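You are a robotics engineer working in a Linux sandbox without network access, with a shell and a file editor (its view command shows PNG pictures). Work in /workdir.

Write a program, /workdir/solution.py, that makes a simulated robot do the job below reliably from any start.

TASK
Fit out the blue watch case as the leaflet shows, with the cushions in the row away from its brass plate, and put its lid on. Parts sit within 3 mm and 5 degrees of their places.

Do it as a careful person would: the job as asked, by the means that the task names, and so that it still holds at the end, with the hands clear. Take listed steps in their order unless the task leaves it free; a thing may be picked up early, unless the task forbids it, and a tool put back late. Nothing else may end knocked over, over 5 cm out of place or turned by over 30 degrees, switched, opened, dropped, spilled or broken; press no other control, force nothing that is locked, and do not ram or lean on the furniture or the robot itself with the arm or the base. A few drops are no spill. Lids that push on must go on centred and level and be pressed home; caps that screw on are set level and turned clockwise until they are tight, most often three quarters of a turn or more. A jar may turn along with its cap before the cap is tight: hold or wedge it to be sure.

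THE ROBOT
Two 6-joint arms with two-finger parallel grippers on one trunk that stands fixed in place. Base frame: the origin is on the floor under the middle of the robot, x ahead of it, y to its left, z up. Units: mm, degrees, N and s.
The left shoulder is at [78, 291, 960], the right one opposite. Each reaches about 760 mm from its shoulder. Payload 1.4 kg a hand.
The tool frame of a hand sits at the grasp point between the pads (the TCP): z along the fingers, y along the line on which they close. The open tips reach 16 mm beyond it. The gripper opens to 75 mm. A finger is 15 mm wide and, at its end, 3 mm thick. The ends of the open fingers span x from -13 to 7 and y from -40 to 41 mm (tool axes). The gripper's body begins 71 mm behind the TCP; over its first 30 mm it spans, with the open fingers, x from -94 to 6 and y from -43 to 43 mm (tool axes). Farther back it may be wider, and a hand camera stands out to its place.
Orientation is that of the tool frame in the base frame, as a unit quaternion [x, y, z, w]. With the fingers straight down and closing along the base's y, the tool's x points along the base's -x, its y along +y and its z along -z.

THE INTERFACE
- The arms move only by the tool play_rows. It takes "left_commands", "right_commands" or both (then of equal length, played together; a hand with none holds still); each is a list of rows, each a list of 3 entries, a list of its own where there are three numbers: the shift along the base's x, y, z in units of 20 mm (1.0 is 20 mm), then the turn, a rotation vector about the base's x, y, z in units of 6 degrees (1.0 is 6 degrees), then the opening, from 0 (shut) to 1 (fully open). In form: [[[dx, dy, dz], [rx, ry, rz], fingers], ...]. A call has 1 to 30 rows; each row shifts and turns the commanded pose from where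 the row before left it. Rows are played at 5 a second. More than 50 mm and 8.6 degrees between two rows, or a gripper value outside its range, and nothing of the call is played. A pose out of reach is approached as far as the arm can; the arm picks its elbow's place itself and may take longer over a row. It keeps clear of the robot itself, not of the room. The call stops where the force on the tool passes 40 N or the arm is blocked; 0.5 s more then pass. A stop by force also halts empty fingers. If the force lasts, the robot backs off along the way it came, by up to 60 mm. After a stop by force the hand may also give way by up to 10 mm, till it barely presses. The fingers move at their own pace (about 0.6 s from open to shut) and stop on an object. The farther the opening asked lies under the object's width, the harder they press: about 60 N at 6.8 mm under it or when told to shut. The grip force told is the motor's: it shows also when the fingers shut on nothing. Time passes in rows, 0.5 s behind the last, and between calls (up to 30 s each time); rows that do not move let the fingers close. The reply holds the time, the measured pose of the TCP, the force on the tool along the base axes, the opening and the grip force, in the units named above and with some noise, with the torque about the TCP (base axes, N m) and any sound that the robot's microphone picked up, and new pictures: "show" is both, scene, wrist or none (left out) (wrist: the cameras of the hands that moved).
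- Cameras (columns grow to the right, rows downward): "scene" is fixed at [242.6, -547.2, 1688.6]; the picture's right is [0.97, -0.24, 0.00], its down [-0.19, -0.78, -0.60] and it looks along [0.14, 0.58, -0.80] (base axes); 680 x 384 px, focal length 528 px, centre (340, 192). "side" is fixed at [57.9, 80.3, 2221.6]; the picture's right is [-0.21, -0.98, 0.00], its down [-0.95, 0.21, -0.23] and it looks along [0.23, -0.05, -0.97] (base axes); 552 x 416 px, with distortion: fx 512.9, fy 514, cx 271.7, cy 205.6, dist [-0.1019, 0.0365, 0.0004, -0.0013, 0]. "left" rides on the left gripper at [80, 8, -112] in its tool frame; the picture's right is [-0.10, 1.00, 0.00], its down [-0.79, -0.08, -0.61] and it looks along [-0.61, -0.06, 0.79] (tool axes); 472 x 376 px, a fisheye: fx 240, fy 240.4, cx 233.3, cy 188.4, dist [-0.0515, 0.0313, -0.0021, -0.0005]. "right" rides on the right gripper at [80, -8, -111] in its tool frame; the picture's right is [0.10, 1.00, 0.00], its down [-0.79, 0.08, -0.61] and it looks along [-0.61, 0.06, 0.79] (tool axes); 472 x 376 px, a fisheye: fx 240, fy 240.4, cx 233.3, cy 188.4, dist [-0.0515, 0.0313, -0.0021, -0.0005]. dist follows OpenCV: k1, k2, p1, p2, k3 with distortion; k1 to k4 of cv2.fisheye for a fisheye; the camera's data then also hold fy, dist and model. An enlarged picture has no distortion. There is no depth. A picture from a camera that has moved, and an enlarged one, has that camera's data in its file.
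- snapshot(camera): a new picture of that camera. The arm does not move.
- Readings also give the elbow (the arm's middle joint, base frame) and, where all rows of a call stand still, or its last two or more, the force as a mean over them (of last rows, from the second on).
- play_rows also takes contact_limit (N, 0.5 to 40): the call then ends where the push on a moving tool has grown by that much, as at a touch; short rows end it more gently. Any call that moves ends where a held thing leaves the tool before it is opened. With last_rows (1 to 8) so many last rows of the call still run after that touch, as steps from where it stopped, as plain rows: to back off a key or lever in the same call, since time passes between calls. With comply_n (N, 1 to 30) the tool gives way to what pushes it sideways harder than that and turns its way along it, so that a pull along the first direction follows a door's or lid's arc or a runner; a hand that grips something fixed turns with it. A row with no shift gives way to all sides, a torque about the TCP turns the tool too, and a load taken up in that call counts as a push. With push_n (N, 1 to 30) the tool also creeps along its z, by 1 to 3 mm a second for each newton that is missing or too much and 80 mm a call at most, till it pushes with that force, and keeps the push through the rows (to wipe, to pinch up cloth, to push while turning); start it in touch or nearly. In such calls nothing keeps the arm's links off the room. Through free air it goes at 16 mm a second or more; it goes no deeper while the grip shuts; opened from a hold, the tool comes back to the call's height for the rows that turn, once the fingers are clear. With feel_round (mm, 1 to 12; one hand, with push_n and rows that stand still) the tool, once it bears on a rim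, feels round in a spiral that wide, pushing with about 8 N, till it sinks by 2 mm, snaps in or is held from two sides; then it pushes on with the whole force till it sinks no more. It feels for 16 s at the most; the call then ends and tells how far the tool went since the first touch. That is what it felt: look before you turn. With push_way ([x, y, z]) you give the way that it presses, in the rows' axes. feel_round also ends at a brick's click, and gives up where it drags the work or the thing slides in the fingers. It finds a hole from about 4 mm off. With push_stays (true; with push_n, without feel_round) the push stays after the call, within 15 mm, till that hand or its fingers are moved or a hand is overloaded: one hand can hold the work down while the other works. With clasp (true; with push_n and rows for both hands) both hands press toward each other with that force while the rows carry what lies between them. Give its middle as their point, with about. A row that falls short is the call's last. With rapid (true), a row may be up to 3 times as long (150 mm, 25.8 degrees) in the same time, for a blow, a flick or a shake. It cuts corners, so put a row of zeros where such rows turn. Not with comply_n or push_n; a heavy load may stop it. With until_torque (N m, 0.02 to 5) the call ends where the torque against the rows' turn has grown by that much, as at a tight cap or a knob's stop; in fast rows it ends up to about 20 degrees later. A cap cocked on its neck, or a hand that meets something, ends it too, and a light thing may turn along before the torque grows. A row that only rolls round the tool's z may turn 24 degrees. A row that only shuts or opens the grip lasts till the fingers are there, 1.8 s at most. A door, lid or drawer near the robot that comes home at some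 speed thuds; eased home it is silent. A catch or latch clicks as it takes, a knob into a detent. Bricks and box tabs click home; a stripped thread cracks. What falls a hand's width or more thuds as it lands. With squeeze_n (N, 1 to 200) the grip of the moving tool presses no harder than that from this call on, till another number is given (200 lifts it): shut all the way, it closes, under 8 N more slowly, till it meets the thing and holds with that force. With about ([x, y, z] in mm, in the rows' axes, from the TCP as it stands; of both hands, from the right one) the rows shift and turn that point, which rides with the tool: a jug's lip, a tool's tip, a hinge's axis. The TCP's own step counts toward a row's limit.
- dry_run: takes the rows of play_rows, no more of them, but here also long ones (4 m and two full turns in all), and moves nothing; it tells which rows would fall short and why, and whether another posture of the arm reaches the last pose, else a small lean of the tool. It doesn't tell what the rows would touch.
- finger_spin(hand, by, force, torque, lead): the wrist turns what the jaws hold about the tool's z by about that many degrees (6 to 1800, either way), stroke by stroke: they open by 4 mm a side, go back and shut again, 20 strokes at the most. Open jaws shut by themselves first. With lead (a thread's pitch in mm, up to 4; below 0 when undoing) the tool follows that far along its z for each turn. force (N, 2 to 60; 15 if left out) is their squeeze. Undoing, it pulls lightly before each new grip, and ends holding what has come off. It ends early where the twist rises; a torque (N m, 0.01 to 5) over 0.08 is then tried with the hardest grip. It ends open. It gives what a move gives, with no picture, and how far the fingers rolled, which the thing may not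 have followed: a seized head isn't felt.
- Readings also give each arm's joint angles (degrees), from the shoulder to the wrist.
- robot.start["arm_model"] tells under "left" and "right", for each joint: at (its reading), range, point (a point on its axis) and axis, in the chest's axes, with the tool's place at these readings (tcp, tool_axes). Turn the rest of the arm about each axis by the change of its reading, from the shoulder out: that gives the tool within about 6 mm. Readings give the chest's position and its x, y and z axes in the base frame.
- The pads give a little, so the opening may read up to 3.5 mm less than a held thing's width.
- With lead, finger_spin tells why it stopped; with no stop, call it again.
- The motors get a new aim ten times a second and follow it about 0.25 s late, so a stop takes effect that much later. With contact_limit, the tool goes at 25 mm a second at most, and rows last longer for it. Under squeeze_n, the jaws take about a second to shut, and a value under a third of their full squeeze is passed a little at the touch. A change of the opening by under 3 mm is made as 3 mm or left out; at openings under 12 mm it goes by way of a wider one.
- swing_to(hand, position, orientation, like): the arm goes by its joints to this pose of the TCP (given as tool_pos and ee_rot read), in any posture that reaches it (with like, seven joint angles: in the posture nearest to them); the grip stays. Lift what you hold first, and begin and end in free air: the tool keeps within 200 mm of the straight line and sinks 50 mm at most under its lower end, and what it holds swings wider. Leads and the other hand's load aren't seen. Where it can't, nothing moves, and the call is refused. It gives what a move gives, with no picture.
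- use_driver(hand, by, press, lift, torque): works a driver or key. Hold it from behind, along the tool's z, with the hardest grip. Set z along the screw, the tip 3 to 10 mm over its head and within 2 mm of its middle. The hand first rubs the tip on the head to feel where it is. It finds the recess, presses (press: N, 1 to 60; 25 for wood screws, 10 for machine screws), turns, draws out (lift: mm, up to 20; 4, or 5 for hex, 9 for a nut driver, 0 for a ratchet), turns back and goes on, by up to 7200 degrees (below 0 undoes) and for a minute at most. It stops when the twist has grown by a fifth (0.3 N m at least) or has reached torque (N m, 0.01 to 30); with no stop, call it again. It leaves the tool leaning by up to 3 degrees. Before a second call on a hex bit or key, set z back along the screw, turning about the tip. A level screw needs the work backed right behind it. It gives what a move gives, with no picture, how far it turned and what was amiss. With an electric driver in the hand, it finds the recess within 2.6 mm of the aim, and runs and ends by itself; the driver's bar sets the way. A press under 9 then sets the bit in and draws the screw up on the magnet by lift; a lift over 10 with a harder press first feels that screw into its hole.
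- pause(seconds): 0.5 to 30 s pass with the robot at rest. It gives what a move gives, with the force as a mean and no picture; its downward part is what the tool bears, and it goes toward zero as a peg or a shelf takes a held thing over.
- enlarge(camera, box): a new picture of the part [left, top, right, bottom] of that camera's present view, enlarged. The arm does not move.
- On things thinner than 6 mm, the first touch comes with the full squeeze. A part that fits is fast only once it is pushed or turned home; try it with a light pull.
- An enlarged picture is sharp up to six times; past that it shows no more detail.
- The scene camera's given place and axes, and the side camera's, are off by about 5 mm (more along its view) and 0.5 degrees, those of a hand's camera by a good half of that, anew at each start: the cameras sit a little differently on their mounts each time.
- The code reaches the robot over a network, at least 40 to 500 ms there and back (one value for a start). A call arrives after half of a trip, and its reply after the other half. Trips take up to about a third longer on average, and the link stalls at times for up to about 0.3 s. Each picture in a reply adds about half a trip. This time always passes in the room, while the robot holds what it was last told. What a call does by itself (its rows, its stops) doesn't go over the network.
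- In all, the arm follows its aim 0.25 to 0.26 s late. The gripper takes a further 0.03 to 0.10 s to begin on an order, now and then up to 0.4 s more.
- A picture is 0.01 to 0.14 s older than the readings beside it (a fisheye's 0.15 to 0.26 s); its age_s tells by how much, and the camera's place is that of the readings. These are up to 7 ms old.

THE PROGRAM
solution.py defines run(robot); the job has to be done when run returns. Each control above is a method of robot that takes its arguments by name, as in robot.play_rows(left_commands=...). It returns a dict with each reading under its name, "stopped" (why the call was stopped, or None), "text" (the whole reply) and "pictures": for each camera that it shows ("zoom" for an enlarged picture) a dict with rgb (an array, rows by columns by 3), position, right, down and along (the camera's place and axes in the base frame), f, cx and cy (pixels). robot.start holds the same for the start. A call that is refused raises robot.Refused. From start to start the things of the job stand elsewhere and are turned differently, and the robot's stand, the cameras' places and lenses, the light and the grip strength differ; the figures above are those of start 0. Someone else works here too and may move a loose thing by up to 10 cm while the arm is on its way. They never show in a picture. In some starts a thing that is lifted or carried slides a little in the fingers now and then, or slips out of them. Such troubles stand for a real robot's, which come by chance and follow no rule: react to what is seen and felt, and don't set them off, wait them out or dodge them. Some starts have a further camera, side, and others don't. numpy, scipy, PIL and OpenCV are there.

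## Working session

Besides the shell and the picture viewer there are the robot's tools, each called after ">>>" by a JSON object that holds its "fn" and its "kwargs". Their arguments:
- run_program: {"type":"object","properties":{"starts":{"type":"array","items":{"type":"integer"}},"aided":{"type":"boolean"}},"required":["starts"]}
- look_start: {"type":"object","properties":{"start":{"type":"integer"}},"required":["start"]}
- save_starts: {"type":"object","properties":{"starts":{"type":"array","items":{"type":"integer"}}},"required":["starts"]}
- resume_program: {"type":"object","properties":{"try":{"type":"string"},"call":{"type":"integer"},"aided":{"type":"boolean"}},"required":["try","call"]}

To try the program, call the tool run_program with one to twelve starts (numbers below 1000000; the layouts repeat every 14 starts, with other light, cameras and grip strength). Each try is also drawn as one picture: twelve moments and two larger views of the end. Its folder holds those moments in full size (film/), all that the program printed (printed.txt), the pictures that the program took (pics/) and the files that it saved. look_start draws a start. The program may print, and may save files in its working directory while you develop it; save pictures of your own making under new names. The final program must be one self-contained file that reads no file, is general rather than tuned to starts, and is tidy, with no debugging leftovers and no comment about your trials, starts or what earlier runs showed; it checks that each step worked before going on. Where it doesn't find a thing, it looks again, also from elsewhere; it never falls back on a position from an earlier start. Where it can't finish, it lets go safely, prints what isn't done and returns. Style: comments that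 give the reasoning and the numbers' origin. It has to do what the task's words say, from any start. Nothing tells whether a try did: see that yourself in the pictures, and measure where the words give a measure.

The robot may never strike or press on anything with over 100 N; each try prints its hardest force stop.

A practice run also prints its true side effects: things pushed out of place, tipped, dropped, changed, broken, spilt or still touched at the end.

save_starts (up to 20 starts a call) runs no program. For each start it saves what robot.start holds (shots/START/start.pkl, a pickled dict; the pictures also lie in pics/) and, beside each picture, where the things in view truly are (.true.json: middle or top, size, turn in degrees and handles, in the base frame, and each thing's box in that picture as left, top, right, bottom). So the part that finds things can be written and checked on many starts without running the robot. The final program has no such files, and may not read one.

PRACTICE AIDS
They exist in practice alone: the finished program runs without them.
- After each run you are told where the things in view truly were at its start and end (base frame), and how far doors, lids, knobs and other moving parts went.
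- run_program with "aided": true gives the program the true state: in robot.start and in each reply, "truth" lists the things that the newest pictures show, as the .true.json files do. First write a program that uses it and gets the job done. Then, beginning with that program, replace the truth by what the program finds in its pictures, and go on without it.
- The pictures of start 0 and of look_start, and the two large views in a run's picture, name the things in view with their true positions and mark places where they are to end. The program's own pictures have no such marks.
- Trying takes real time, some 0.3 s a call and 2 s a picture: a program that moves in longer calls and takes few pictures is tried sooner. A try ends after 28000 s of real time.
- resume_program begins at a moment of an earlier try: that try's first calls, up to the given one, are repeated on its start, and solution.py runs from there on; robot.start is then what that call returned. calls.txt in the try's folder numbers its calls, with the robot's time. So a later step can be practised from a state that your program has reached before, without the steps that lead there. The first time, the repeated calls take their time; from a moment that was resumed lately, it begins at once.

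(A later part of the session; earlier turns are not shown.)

```bash
cd /workdir && wc -l src/*.py && cat src/arm.py
```

```text
  113 src/arm.py
  131 src/find.py
   76 src/geo.py
  257 src/job.py
   35 src/kin.py
  263 src/plan.py
  148 src/shapes.py
  190 src/vis.py
  211 src/world.py
 1424 total
from plan import *
# ------------------------------------------------------------------------------------------------
# Moving one arm. Goals are true poses of the jaws; the rows are differences of readings.
# ------------------------------------------------------------------------------------------------

FAST, SLOW, CREEP = 35.0, 8.0, 2.5      # mm a row; a degree counts like 5 mm
SAFE_Z = TABLE_Z + 75                   # 20 mm above the highest thing, the lid's strap
TRAIL = np.array([0.13, 0.42, 0.22, 0.25, 0.2, 0.14])   # degrees by which friction holds each joint back


class Trouble(Exception):
    """A step didn't go as planned. The job then takes stock and plans anew."""


def reading(reply, side):
    return pose(reply[side + '_tool_pos'], Rotation.from_quat(reply[side + '_ee_rot']).as_matrix())


def spaced(poses, pace):
    """Poses for the rows along a path. They start and end gently, or the soft arm would swing."""
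    twists = np.array([twist_to(a, b) for a, b in zip(poses, poses[1:])])
    efforts = np.maximum(norm(twists[:, :3]), 5 * norm(twists[:, 3:])) / pace + 1e-9
    ends = np.cumsum(efforts)
    rows = np.arange(1.0, np.ceil(ends[-1] + min(2, ends[-1])) + 1)
    speeds = np.minimum(np.minimum(rows, rows[::-1]), 3)
    marks = np.cumsum(speeds) / speeds.sum() * ends[-1]
    which = np.minimum(np.searchsorted(ends, marks), len(ends) - 1)
    return nudged(poses[which], twists[which] * (1 - (ends[which] - marks) / efforts[which])[:, None])


class Arm:
    def __init__(self, robot, world, hand):
        self.robot, self.world, self.hand, self.side = robot, world, hand, hand.kind
        self.opening = hand.gap
        self.aim = hand.read        # what the arm would read if nothing held it back
        self.trail = np.zeros(6)

    @property
    def load(self):
        return next((thing for thing in self.world.known() if thing.parent is self.hand.jaws), None)

    def take_in(self, reply):
        self.world.moved(self.hand, reading(reply, self.side))
        self.hand.set_gap(reply[self.side + '_finger_gap'])

    def play(self, steps, **options):
        rows = [[(step[:3] / 20).tolist(), (step[3:] / 6).tolist(), self.opening / 75] for step in steps]
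        for first in range(0, len(rows), 30):
            reply = self.robot.play_rows(**{self.side + '_commands': rows[first:first + 30]}, **options)
            self.take_in(reply)
            if reply['stopped']:
                self.aim = self.hand.read
                raise Trouble(reply['stopped'])

    def follow(self, jaws, pace, free=True):
        """Go through these poses. In free air the rows start from the reading, which mends the last move's error."""
        path = np.concatenate([[self.hand.read if free else self.aim], self.hand.reading_for(np.array(jaws))])
        aims = np.concatenate([path[:1], spaced(path, pace)])
        steps = [twist_to(a, b) for a, b in zip(aims, aims[1:])] + [np.zeros(6)]
        # A joint that turns round stands still till its friction is taken up, so that much is added.
        joints = self.hand.effects(path[-1])[:, 6:12]
        turns = np.linalg.lstsq(joints, twist_to(*path[-2:]), rcond=None)[0]
        trail = np.clip(self.trail + 5 * turns, -TRAIL, TRAIL)
        steps[0] = steps[0] + joints @ (trail - self.trail)
        self.aim, self.trail = path[-1], trail
        self.play(steps)

    def go(self, jaws, pace=SLOW, free=True):
        self.follow([jaws], pace, free)

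    def rise(self, height, pace=SLOW):
        self.go(raised(self.hand.jaws.T, height), pace)

    def set_fingers(self, opening, squeeze=None):
        self.opening = min(opening, 75.0)
        self.play(np.zeros((2, 6)), **({'squeeze_n': squeeze} if squeeze else {}))

    def settle(self):
        """Wait till the arm has stopped swinging; a picture is older than the readings beside it."""
        for _ in range(8):
            before = self.hand.read
            self.take_in(self.robot.pause(seconds=0.5))
            if norm(twist_to(before, self.hand.read)[:3]) < 0.35:
                break

    def picture(self):
        self.settle()
        data = self.robot.snapshot(camera=self.side)['pictures'][self.side]
        self.world.moved(self.hand, camera_pose(data) @ inv(self.hand.mount))
        return Picture(data, self.hand)

    def travel(self, goal, leaflet):
        """Up, across and down. The wrist's three joints each turn evenly, so none passes its end."""
        hand, pivot = self.hand, PIVOT[self.side]
        ends, share = np.array([hand.jaws.T, goal]), np.linspace(0, 1, 21)[:, None]
        wrists = apply(ends, WRIST)
        wrist = wrists[0] + share * (wrists[1] - wrists[0])
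        out = unit((wrist - pivot) * [1, 1, 0])
        down = np.array([hand_axes(np.degrees(np.arctan2(y, x)), 0) for x, y, _ in out])
        angles = Rotation.from_matrix(np.swapaxes(down[[0, -1]], 1, 2) @ ends[:, :3, :3]).as_euler('YXZ')
        axes = down @ Rotation.from_euler('YXZ', angles[0] + share * (angles[1] - angles[0])).as_matrix()
        path = pose(wrist - axes @ WRIST, axes)
        points = hand_points(self.opening)
        if self.load:
            points = np.vstack([points, apply(self.load.local, self.load.shape.points)])
        path[:, 2, 3] += np.maximum(SAFE_Z - apply(path, points)[..., 2].min(1), 0)
        for _ in range(20):     # draw the path in where it is out of reach or near the leaflet
            tight = (hand.spare(path) < 8) & (norm(apply(path, WRIST) - pivot) > 450)
            tight |= clearance(apply(path, points), [leaflet] if leaflet else []) < 10
            path[:, :3, 3] -= 6 * out * np.minimum(np.convolve(tight, [0.5, 1, 0.5], 'same'), 1)[:, None]
        self.follow([*path, goal], FAST)
        if norm(twist_to(hand.jaws.T, goal)[:3]) > 30:
            raise Trouble(f'the {self.side} arm fell short of its goal')
```

```bash
cd /workdir && cat src/job.py
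```

```text
from arm import *
# ------------------------------------------------------------------------------------------------
# The job
# ------------------------------------------------------------------------------------------------

PARK = {side: pose([270, sign * 450, 980], hand_axes(sign * 30, 0)) for side, sign in (('left', 1), ('right', -1))}
# Where the hands look from: x, y, z, heading, lean. The first four show the whole table.
VIEWS = [('left', 340, 260, 970, 0, 0), ('right', 340, -160, 970, 0, 0),
         ('left', 470, 260, 990, 0, 12), ('right', 470, -160, 990, 0, 12),
         ('left', 400, 420, 970, 20, 5), ('right', 400, -300, 970, -15, 5),
         ('left', 400, 110, 950, -25, 5), ('right', 400, -20, 950, 30, 5),
         ('left', 560, 330, 960, 0, 25), ('right', 560, -230, 960, 0, 25),
         ('left', 290, 200, 940, -20, -10), ('right', 290, -200, 940, 20, -10)]
SQUEEZE = {'cushion': 15, 'roll': 20, 'pad': 25, 'coffer': 25, 'case': 30}      # N; the others take the full grip


class Fitting:
    """How a held part goes into its seat.

    It has half a millimetre of play, and the arm strays by one or two. So it comes down tilted and
    a little off to one side, till its low corner is between the walls, then slides over till that
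    corner pushes the light case along, and only then comes level.
    """

    def __init__(self, case, move):
        self.case, self.thing, self.goal = case, move.thing, move.goal
        kind, x = self.thing.kind, move.goal[0, 3]
        outward = np.sign(inv(case.T)[:2, :3] @ (move.hand.jaws.T[:3, 3] - PIVOT[move.hand.kind]))
        # The low side, how much lower it is along x and y, the height of the edge that it must pass,
        # and where it is along the low side before and after the slide.
        low, dip, self.catch, self.slide = {
            'long divider': ((outward[0], 0), 8, SHELL, (-0.8, 3)),
            'short divider': ((0, outward[1]), 7, SHELL, (-0.8, 3)),
            'cushion': ((0, 0), 0, RIM, (0, 0)),
            'roll': ((np.sign(x - CELLS[0]), -1), (0, 4.5), RIM - 2.3, (-2.5, 2.5)),
            'pad': ((1, -1), 4.5, RIM - 2.3, (-2.5, 3)),
            'coffer': ((1, -1), 4.5, RIM - 2.3, (-2.5, 3)),
            'lid': ((outward[0], -outward[1]), 5, RIM, (2.5, -3))}[kind]
        self.low = np.r_[low, 0]
        self.foot = np.array(corners(*zip(self.thing.shape.low[:2], self.thing.shape.high[:2]), (0,)))
        self.tilt = np.degrees(np.cross(UP, np.r_[np.multiply(low, dip) / np.ptp(apply(self.goal, self.foot)[:, :2], axis=0), 0]))

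    def jaws(self, height, slid, tilted):
        """The jaws' pose with the part's lowest corner at that height in the case, slid and tilted by those shares."""
        T = nudged(self.goal, np.r_[self.low * np.interp(slid, (0, 1), self.slide), self.tilt * tilted])
        return self.case.T @ raised(T, height - apply(T, self.foot)[:, 2].min()) @ inv(self.thing.local)

    def offset(self):
        return twist_to(self.goal, inv(self.case.T) @ self.thing.T)

    def height(self):
        """How far the part's highest corner is above its seat."""
        return apply(inv(self.case.T) @ self.thing.T, self.foot)[:, 2].max() - self.goal[2, 3]


class Job:
    def __init__(self, robot):
        hands = []
        for side in PIVOT:
            hands.append(Hand(side, reading(robot.start, side), camera_pose(robot.start['pictures'][side])))
            hands[-1].set_gap(robot.start[side + '_finger_gap'])
        self.case, self.holder = Node('case'), Node('holder')
        self.parts = [Node(kind) for kind, _ in SEATS]
        # Big things are looked for first, as they hide the small ones and tell most about the hand's error.
        self.world = World(hands, [self.case, self.holder] + sorted(self.parts, key=lambda part: part.kind != 'lid'))
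        for divider, y in zip(self.parts, HOLDER_SLOTS):
            divider.parent, divider.local = self.holder, pose([0, y, HOLDER_FOOT])
            self.world.loosen(divider, [1, 0.3, 0.2, 1, 0.1, 0.2])
        self.arms = {hand: Arm(robot, self.world, hand) for hand in hands}
        self.planner = None
        self.seated = {}

    # -------------------------------------------------------------------------------------- seeing

    def missing(self):
        return [thing for thing in self.world.things if thing.local is None]

    def look(self, arm):
        """Take a picture and fit the world to it. What plainly isn't where it was is looked for anew."""
        world, hand = self.world, arm.hand
        picture = arm.picture()
        for thing in world.known():
            if thing.parent is None:
                world.loosen(thing, level(0.3, 0.15))
        if arm.load:    # it may slide in the fingers, but hardly across them
            world.loosen(arm.load, [1.0, 0.1, 1.0, 0.3, 1.5, 0.3])
        world.fit(picture, world.known() + hand.fingers)
        self.picture, self.colours = picture, Colours(picture)
        for thing in world.known():
            if thing.parent is None and self.colours.shown(world.family(thing)) > 0.9 and not self.confirm(thing, level(5, 8)):
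                dbg('lost', thing.kind, thing.T[:3, 3])
                thing.local = None
        given_up = set()
        for thing in self.missing():
            if thing.kind not in given_up and not find(world, self.colours, thing):
                given_up.add(thing.kind)
        dbg_look(self, arm)

    def confirm(self, thing, spreads):
        """Does the last picture show the thing where it is thought to be, or else within these spreads?"""
        world, family = self.world, self.world.family(thing)
        share, count = world.match(self.picture, family)
        if share > 0.5 or count < 15:
            return True
        before = world.save()
        world.loosen(thing, spreads)
        world.fit(self.picture, family)
        dbg('confirm', thing.kind, share, count, world.match(self.picture, family))
        if world.match(self.picture, family)[0] > 0.6:
            return True
        world.restore(before)
        return False

    def survey(self):
        for side, x, y, z, heading, lean in VIEWS:
            if not self.missing():
                break
            arm = next(arm for arm in self.arms.values() if arm.side == side)
            self.travel(arm, pose([x, y, z], hand_axes(heading, lean)), 75)
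            self.look(arm)
        if self.missing():
            raise Trouble('not found: ' + ', '.join(thing.kind for thing in self.missing()))

    def face_case(self):
        if self.case.T[0, 1] < 0:
            self.world.set(self.case, self.case.T @ pose(yaw=180), None, level(3, 1))

    # -------------------------------------------------------------------------------------- moving

    def travel(self, arm, jaws, opening=None):
        """One arm works at a time; the other waits at its own side."""
        leaflet = self.planner and self.planner.leaflet
        for other in self.arms.values():
            if other is not arm and norm(twist_to(other.hand.read, PARK[other.side])[:3]) > 40:
                other.travel(PARK[other.side], leaflet)
        arm.opening = opening or arm.opening
        arm.travel(jaws, leaflet)

    def take(self, arm, move):
        thing, world, hand = move.thing, self.world, arm.hand
        planned = thing.T
        self.travel(arm, raised(thing.T @ move.local, HOVER), opening(move.width))
        self.look(arm)
        if thing not in world.known() or norm(twist_to(planned, thing.T) * [1, 1, 1, 1, 1, 1]) > 20:
            raise Trouble(f'the {thing.kind} has been moved')
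        arm.go(raised(thing.T @ move.local, 16), 2 * SLOW)
        arm.go(thing.T @ move.local)
        dbg('grip error', twist_to(thing.T @ move.local, hand.jaws.T))
        arm.set_fingers(0, SQUEEZE.get(thing.kind, 200))
        world.loosen(thing, level(2, 12 if move.rough else 3))
        self.look(arm)
        dbg('gap', hand.gap, move.width, 'in hand', twist_to(inv(move.local), inv(hand.jaws.T) @ thing.T))
        if thing not in world.known() or not move.width / 4 < hand.gap < move.width + 4:
            raise Trouble(f'the grip on the {thing.kind} missed')
        world.set(thing, thing.T, hand.jaws, [0.7, 0.4, 0.7, 1, 1, 1])
        if thing is not self.case:
            arm.rise(20)

    def let_go(self, arm, width):
        arm.set_fingers(max(width + 6, 16))

    def put_down(self, arm, move):
        thing = move.thing

        def resting():
            """The jaws go where they were planned to; the thing keeps any turn that it took in them."""
            T = move.goal @ move.local @ thing.local
            return pose([T[0, 3], T[1, 3], TABLE_Z], yaw=yaw_of(T)) @ inv(thing.local)

        if thing is self.case:
            arm.go(resting())
        else:
            self.travel(arm, raised(resting(), 25))
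            self.look(arm)
            arm.go(raised(resting(), 8))
            arm.go(raised(resting(), -1), CREEP)
        T = thing.T
        dbg('put down at', twist_to(move.goal, T))
        self.let_go(arm, move.width)
        self.world.set(thing, pose([T[0, 3], T[1, 3], TABLE_Z], yaw=yaw_of(T)), None, level(2, 2))
        arm.rise(HOVER, 2 * SLOW)
        self.look(arm)

    def seat(self, arm, move):
        thing, world = move.thing, self.world
        fit = Fitting(self.case, move)
        self.travel(arm, fit.jaws(RIM + 25, 0, 1))
        self.look(arm)
        for attempt in range(8):
            dbg('hover', fit.offset())
            arm.go(fit.jaws(RIM + 13, 0, 1))
            self.look(arm)
            dbg('  seen', twist_to(fit.jaws(RIM + 13, 0, 1), arm.hand.jaws.T))
            arm.go(fit.jaws(RIM + 4, 0, 1), SLOW / 2)
            dbg('  lined', twist_to(fit.jaws(RIM + 4, 0, 1), arm.hand.jaws.T))
            drop = self.planner.drop(thing, move.goal, inv(thing.local)[None], np.array([move.width]))[0]
            arm.go(fit.jaws(fit.catch - 3.5, 0, 1), CREEP)
            dbg('  dipped', twist_to(fit.jaws(fit.catch - 3.5, 0, 1), arm.hand.jaws.T))
            bottom = move.goal[2, 3] + (drop if drop else -4)
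            arm.follow([fit.jaws(fit.catch - 7, 0.85, 1), fit.jaws(min(fit.catch - 10, bottom), 1, 0)], CREEP / 1.5, free=False)
            dbg('  down', drop, fit.offset(), fit.height(), dbg_force(arm))
            world.loosen(self.case, level(2, 0.7))
            world.loosen(thing, [1, 0.2, 1, 0.5, 2, 0.5])
            self.look(arm)
            dbg('  seen', fit.offset(), fit.height())
            if fit.height() < drop + 5:
                break
            arm.rise(RIM + 22 - move.goal[2, 3] - fit.height())
            world.loosen(self.case, level(1, 0.5))
            world.loosen(thing, [1, 0.2, 1, 0.5, 2, 0.5])
            self.look(arm)
        else:
            raise Trouble(f'the {thing.kind} would not go in')
        self.let_go(arm, move.width)
        world.set(thing, self.case.T @ move.goal, self.case, [1, 1, 2, 1, 1, 1])
        world.loosen(self.case, level(1, 0.5))
        arm.rise(HOVER, 2 * SLOW)
        self.look(arm)
        dbg('  seated', attempt, fit.offset(), world.match(self.picture, [thing]))
        self.seated[move.seat] = thing

    # ------------------------------------------------------------------------------------ deciding

    def next_move(self, seats):
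        planner, kind = self.planner, SEATS[seats[0]][0]
        loose = [part for part in self.parts if part not in self.seated.values()]
        if not self.seated or planner.case_cost(self.case.T[None], seats[:1])[0] > 4:
            move = planner.shift_case(seats)
            if move.cost < -5:
                return move
        things = [part for part in loose if part.kind == kind]
        move = planner.to_seat(things, seats[0])
        if np.isinf(move.cost):
            small = [part for part in loose if part.shape.high[0] < 40 and part is not things[0]]
            move = cheapest([move] + planner.make_room(things[0], small))
        return move

    def run(self):
        if not self.planner:
            self.survey()
            self.face_case()
            self.planner = Planner(self.world, self.case)
        while len(self.seated) < len(SEATS):
            dbg_checkpoint(self)
            self.survey()
            move = self.next_move([seat for seat in range(len(SEATS)) if seat not in self.seated])
            dbg_move(move)
            arm = self.arms[move.hand]
            self.take(arm, move)
            if move.seat is None:
                self.put_down(arm, move)
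            else:
                self.seat(arm, move)


def run(robot):
    Job(robot).run()
```

```bash
cd /workdir && cat src/geo.py src/shapes.py
```

```text
import itertools

import cv2
import numpy as np
from scipy.linalg import block_diag
from scipy.ndimage import gaussian_filter1d, maximum_filter
from scipy.spatial import ConvexHull
from scipy.spatial.transform import Rotation

# ------------------------------------------------------------------------------------------------
# Poses: 4 x 4 matrices, in mm and degrees. A twist is a shift followed by a rotation vector.
# ------------------------------------------------------------------------------------------------

UP = np.array([0.0, 0.0, 1.0])


def rot(vector):
    matrices = Rotation.from_rotvec(np.reshape(vector, (-1, 3)), degrees=True).as_matrix()
    return matrices.reshape(np.shape(vector) + (3,))


def rotvec(matrix):
    return Rotation.from_matrix(matrix[:3, :3]).as_rotvec(degrees=True)


def pose(place=(0, 0, 0), axes=None, yaw=0.0):
    """One pose, or a stack of them for a stack of places."""
    T = np.tile(np.eye(4), np.shape(place)[:-1] + (1, 1))
    T[..., :3, :3] = rot(np.multiply.outer(yaw, UP)) if axes is None else axes
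    T[..., :3, 3] = place
    return T


def inv(T):
    return np.linalg.inv(T)


def apply(T, points):
    """Points carried by one pose, or by each of a stack of poses."""
    if T.ndim > 2 and np.ndim(points) > 1:
        return points @ np.swapaxes(T[..., :3, :3], -1, -2) + T[..., None, :3, 3]
    return np.asarray(points, float) @ np.swapaxes(T[..., :3, :3], -1, -2) + T[..., :3, 3]


def nudged(T, twist):
    """T shifted and turned about its own origin, along the axes that T is given in."""
    return pose(T[..., :3, 3] + twist[..., :3], rot(twist[..., 3:]) @ T[..., :3, :3])


def twist_to(A, B):
    """The twist for which nudged(A, twist) is B."""
    return np.r_[B[:3, 3] - A[:3, 3], rotvec(B[:3, :3] @ A[:3, :3].T)]


def raised(T, height):
    return pose([0, 0, height]) @ T


def yaw_of(T):
    return np.degrees(np.arctan2(T[1, 0], T[0, 0]))


def wrap(angle, period=360.0):
    return (angle + period / 2) % period - period / 2


def dot(a, b):
    return (a * b).sum(-1)


def norm(v):
    return np.linalg.norm(v, axis=-1)


def unit(v):
    return v / (norm(v)[..., None] + 1e-12)
from geo import *
# ------------------------------------------------------------------------------------------------
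# Shapes: a few convex solids each, with the origin under the thing's middle. All sizes were
# measured in enlarged pictures of the hand cameras.
# ------------------------------------------------------------------------------------------------

TABLE_Z = 740.0
MAT = 0.8                       # things stand this deep in the cutting mat
FLOOR, SHELL, RIM = 6.0, 29.0, 36.0     # heights in the case: floor, blue shell, tan liner
PITCH = 60.0                    # of the slots in the liner
HOLDER_SLOTS = (48.0, 16.0, -16.0, -48.0)   # the long divider stands in the first
HOLDER_FOOT = 8.0

# Colours of faces that look up, in the light in which the mat has the first of them.
COLOURS = {'mat': (86, 90, 90), 'wood': (195, 148, 85), 'paper': (195, 188, 175), 'tan': (152, 128, 90),
           'blue': (50, 62, 79), 'brown': (120, 88, 58), 'steel': (150, 143, 131), 'red': (120, 48, 47),
           'grey': (80, 80, 78), 'green': (52, 91, 61), 'cream': (200, 186, 158), 'black': (70, 68, 66),
           'brass': (165, 132, 60), 'strap': (140, 92, 58)}
PAINTS = list(COLOURS)


class Solid:
    """The convex hull of some points: its faces for rays and clearances, its edges for matching."""

    def __init__(self, points, paint, matched=True):
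        self.points = np.asarray(points, float)
        self.paint = PAINTS.index(paint)
        hull = ConvexHull(self.points)
        self.planes = hull.equations[np.unique(hull.equations.round(4), axis=0, return_index=True)[1]]
        self.low, self.high = self.points.min(0), self.points.max(0)
        self.centre = (self.low + self.high) / 2
        self.radius = norm(self.points - self.centre).max()
        self.edges = []
        for a, (ends, neighbours) in enumerate(zip(hull.simplices, hull.neighbors)):
            for k, b in enumerate(neighbours):
                na, nb = hull.equations[a, :3], hull.equations[b, :3]
                if matched and a < b and na @ nb < 0.9999:
                    self.edges.append(np.r_[self.points[np.delete(ends, k)].ravel(), na, nb])


class Shape:
    def __init__(self, *solids):
        self.solids = solids
        self.points = np.vstack([s.points for s in solids])
        self.low, self.high = self.points.min(0), self.points.max(0)
        self.edges = np.array([e for s in solids for e in s.edges]).reshape(-1, 4, 3)


def corners(xs, ys, zs):
    return list(itertools.product(xs, ys, zs))


def both(half):
    return -half, half


def prism(outline, ys):
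    return [(x, y, z) for x, z in outline for y in ys]


def rounded(hx, hy, radius, zs):
    return [(sx * (hx - radius + radius * np.cos(a)), sy * (hy - radius + radius * np.sin(a)), z)
            for a in np.linspace(0, np.pi / 2, 4) for sx in both(1) for sy in both(1) for z in zs]


def stud(x, y, radius, zs):
    return Solid([(x + radius * np.cos(a), y + radius * np.sin(a), z)
                  for a in np.arange(12) * np.pi / 6 for z in zs], 'brass')


def pieces(half, cuts, width):
    """What is left of the stretch from -half to half between cuts of that width."""
    ends = [-half] + [cut + side * width / 2 for cut in sorted(cuts) for side in both(1)] + [half]
    return zip(ends[::2], ends[1::2])


def case_shape():
    """236 x 116 inside. The liner is 3.5 thick, with slots of 5 whose mouths flare by 1."""
    solids = [Solid(corners(both(121.5), both(61.5), (1, FLOOR)), 'tan'),
              Solid(corners(both(22), (-67.5, -66.5), (8, 24)), 'brass', matched=False)]
    shell = np.array(rounded(126.5, 66.5, 3, (0, SHELL)))
    for axis, inner, half, slots in ((1, 58, 121.5, (-PITCH, 0, PITCH)), (0, 118, 61.5, (0,))):
        for side in both(1):
            outside = shell[shell[:, axis] * side > 0]
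            inside = outside.copy()
            inside[:, axis] = side * (inner + 3.5)
            solids.append(Solid(np.vstack([outside, inside]), 'blue'))
            faces = (side * inner, side * (inner + 3.5))
            for (a, b), (c, d) in zip(pieces(half, slots, 5), pieces(half, slots, 7)):
                piece = np.array(corners((a, b), faces, (FLOOR, RIM - 1)) + corners((c, d), faces, (RIM,)))
                solids.append(Solid(piece[:, [1 - axis, axis, 2]], 'tan'))
    return Shape(*solids)


def divider_shape(half, notches, whole, notched):
    return Shape(Solid(corners(both(half), both(2), whole), 'brown'),
                 *[Solid(corners(xs, both(2), notched), 'brown') for xs in pieces(half, notches, 5)])


def cushion_shape(radius=8.6):
    points = []
    for a in np.linspace(0, np.pi / 2, 5):
        inset, rise = radius * (1 - np.cos(a)), radius * (1 - np.sin(a))
        points += rounded(21.9 - inset, 27 - inset, radius - inset, (rise, 42.5 - rise))
    return Shape(Solid(np.unique(np.round(points, 6), axis=0), 'cream'))


def roll_shape(radius=8.7):
    crown = [(radius * np.cos(a), 41.2 - radius + radius * np.sin(a)) for a in np.linspace(0, np.pi, 13)]
    return Shape(Solid(prism(crown + [(-radius, 0), (radius, 0)], both(27.5)), 'red'))


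def lid_shape():
    """The strap is 16 wide and 4 thick, and arches 27 above the lid."""
    arch = [(61, 32.5), (44, 32.5), (29, 50.3), (0, 55.5)]
    links = [[(side * x, z - down) for x, z in ends for down in (0, 4)]
             for side in both(1) for ends in zip(arch, arch[1:])]
    return Shape(Solid(rounded(126.4, 66.5, 3, (0, 28.5)), 'blue'),
                 *[Solid(prism(link, both(8.1)), 'strap') for link in links])


def holder_shape():
    return Shape(Solid(corners(both(50), both(60), (0, 4.7)), 'steel'),
                 *[Solid(corners((x - 6, x + 6), ys, (4.7, 17.7)), 'steel')
                   for x in both(42) for ys in pieces(60, HOLDER_SLOTS, 6)])


# A finger at its tip, knee and root, in the tool's axes: z, from x, to x, inner y, outer y.
FINGER = ((16, -5, 6.2, 0, 2.8), (-12, -29, 7.1, 0.5, 7.2), (-58, -90, 9.9, 1.9, 23.2))


def finger_shape(side):
    tip, knee, root = [corners((x0, x1), (side * y0, side * y1), (z,)) for z, x0, x1, y0, y1 in FINGER]
    return Shape(Solid(tip + knee, 'black'), Solid(knee + root, 'black'))


SHAPES = {
    'case': case_shape(), 'lid': lid_shape(), 'holder': holder_shape(),
    'long divider': divider_shape(120.7, (-PITCH, 0, PITCH), (0, 13.6), (13.6, 27.7)),
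    'short divider': divider_shape(60.8, (0,), (14.2, 27.7), (0, 14.2)),
    'cushion': cushion_shape(), 'roll': roll_shape(),
    'pad': Shape(Solid(corners(both(27.4), both(27.4), (0, 39.7)), 'grey'),
                 *[stud(x, y, 3.3, (39, 39.9)) for x in both(11.8) for y in both(11.8)]),
    'coffer': Shape(Solid(corners(both(27.45), both(27.45), (0, 29.6)), 'green'), stud(0, 0, 6.4, (29.6, 42))),
    'finger -': finger_shape(-1), 'finger +': finger_shape(1),
    'palm': Shape(Solid(corners((-94, 11), both(62), (-101, -56)), 'black', matched=False),
                  Solid(corners((-80, -8), both(36), (-260, -101)), 'black', matched=False)),
}
```

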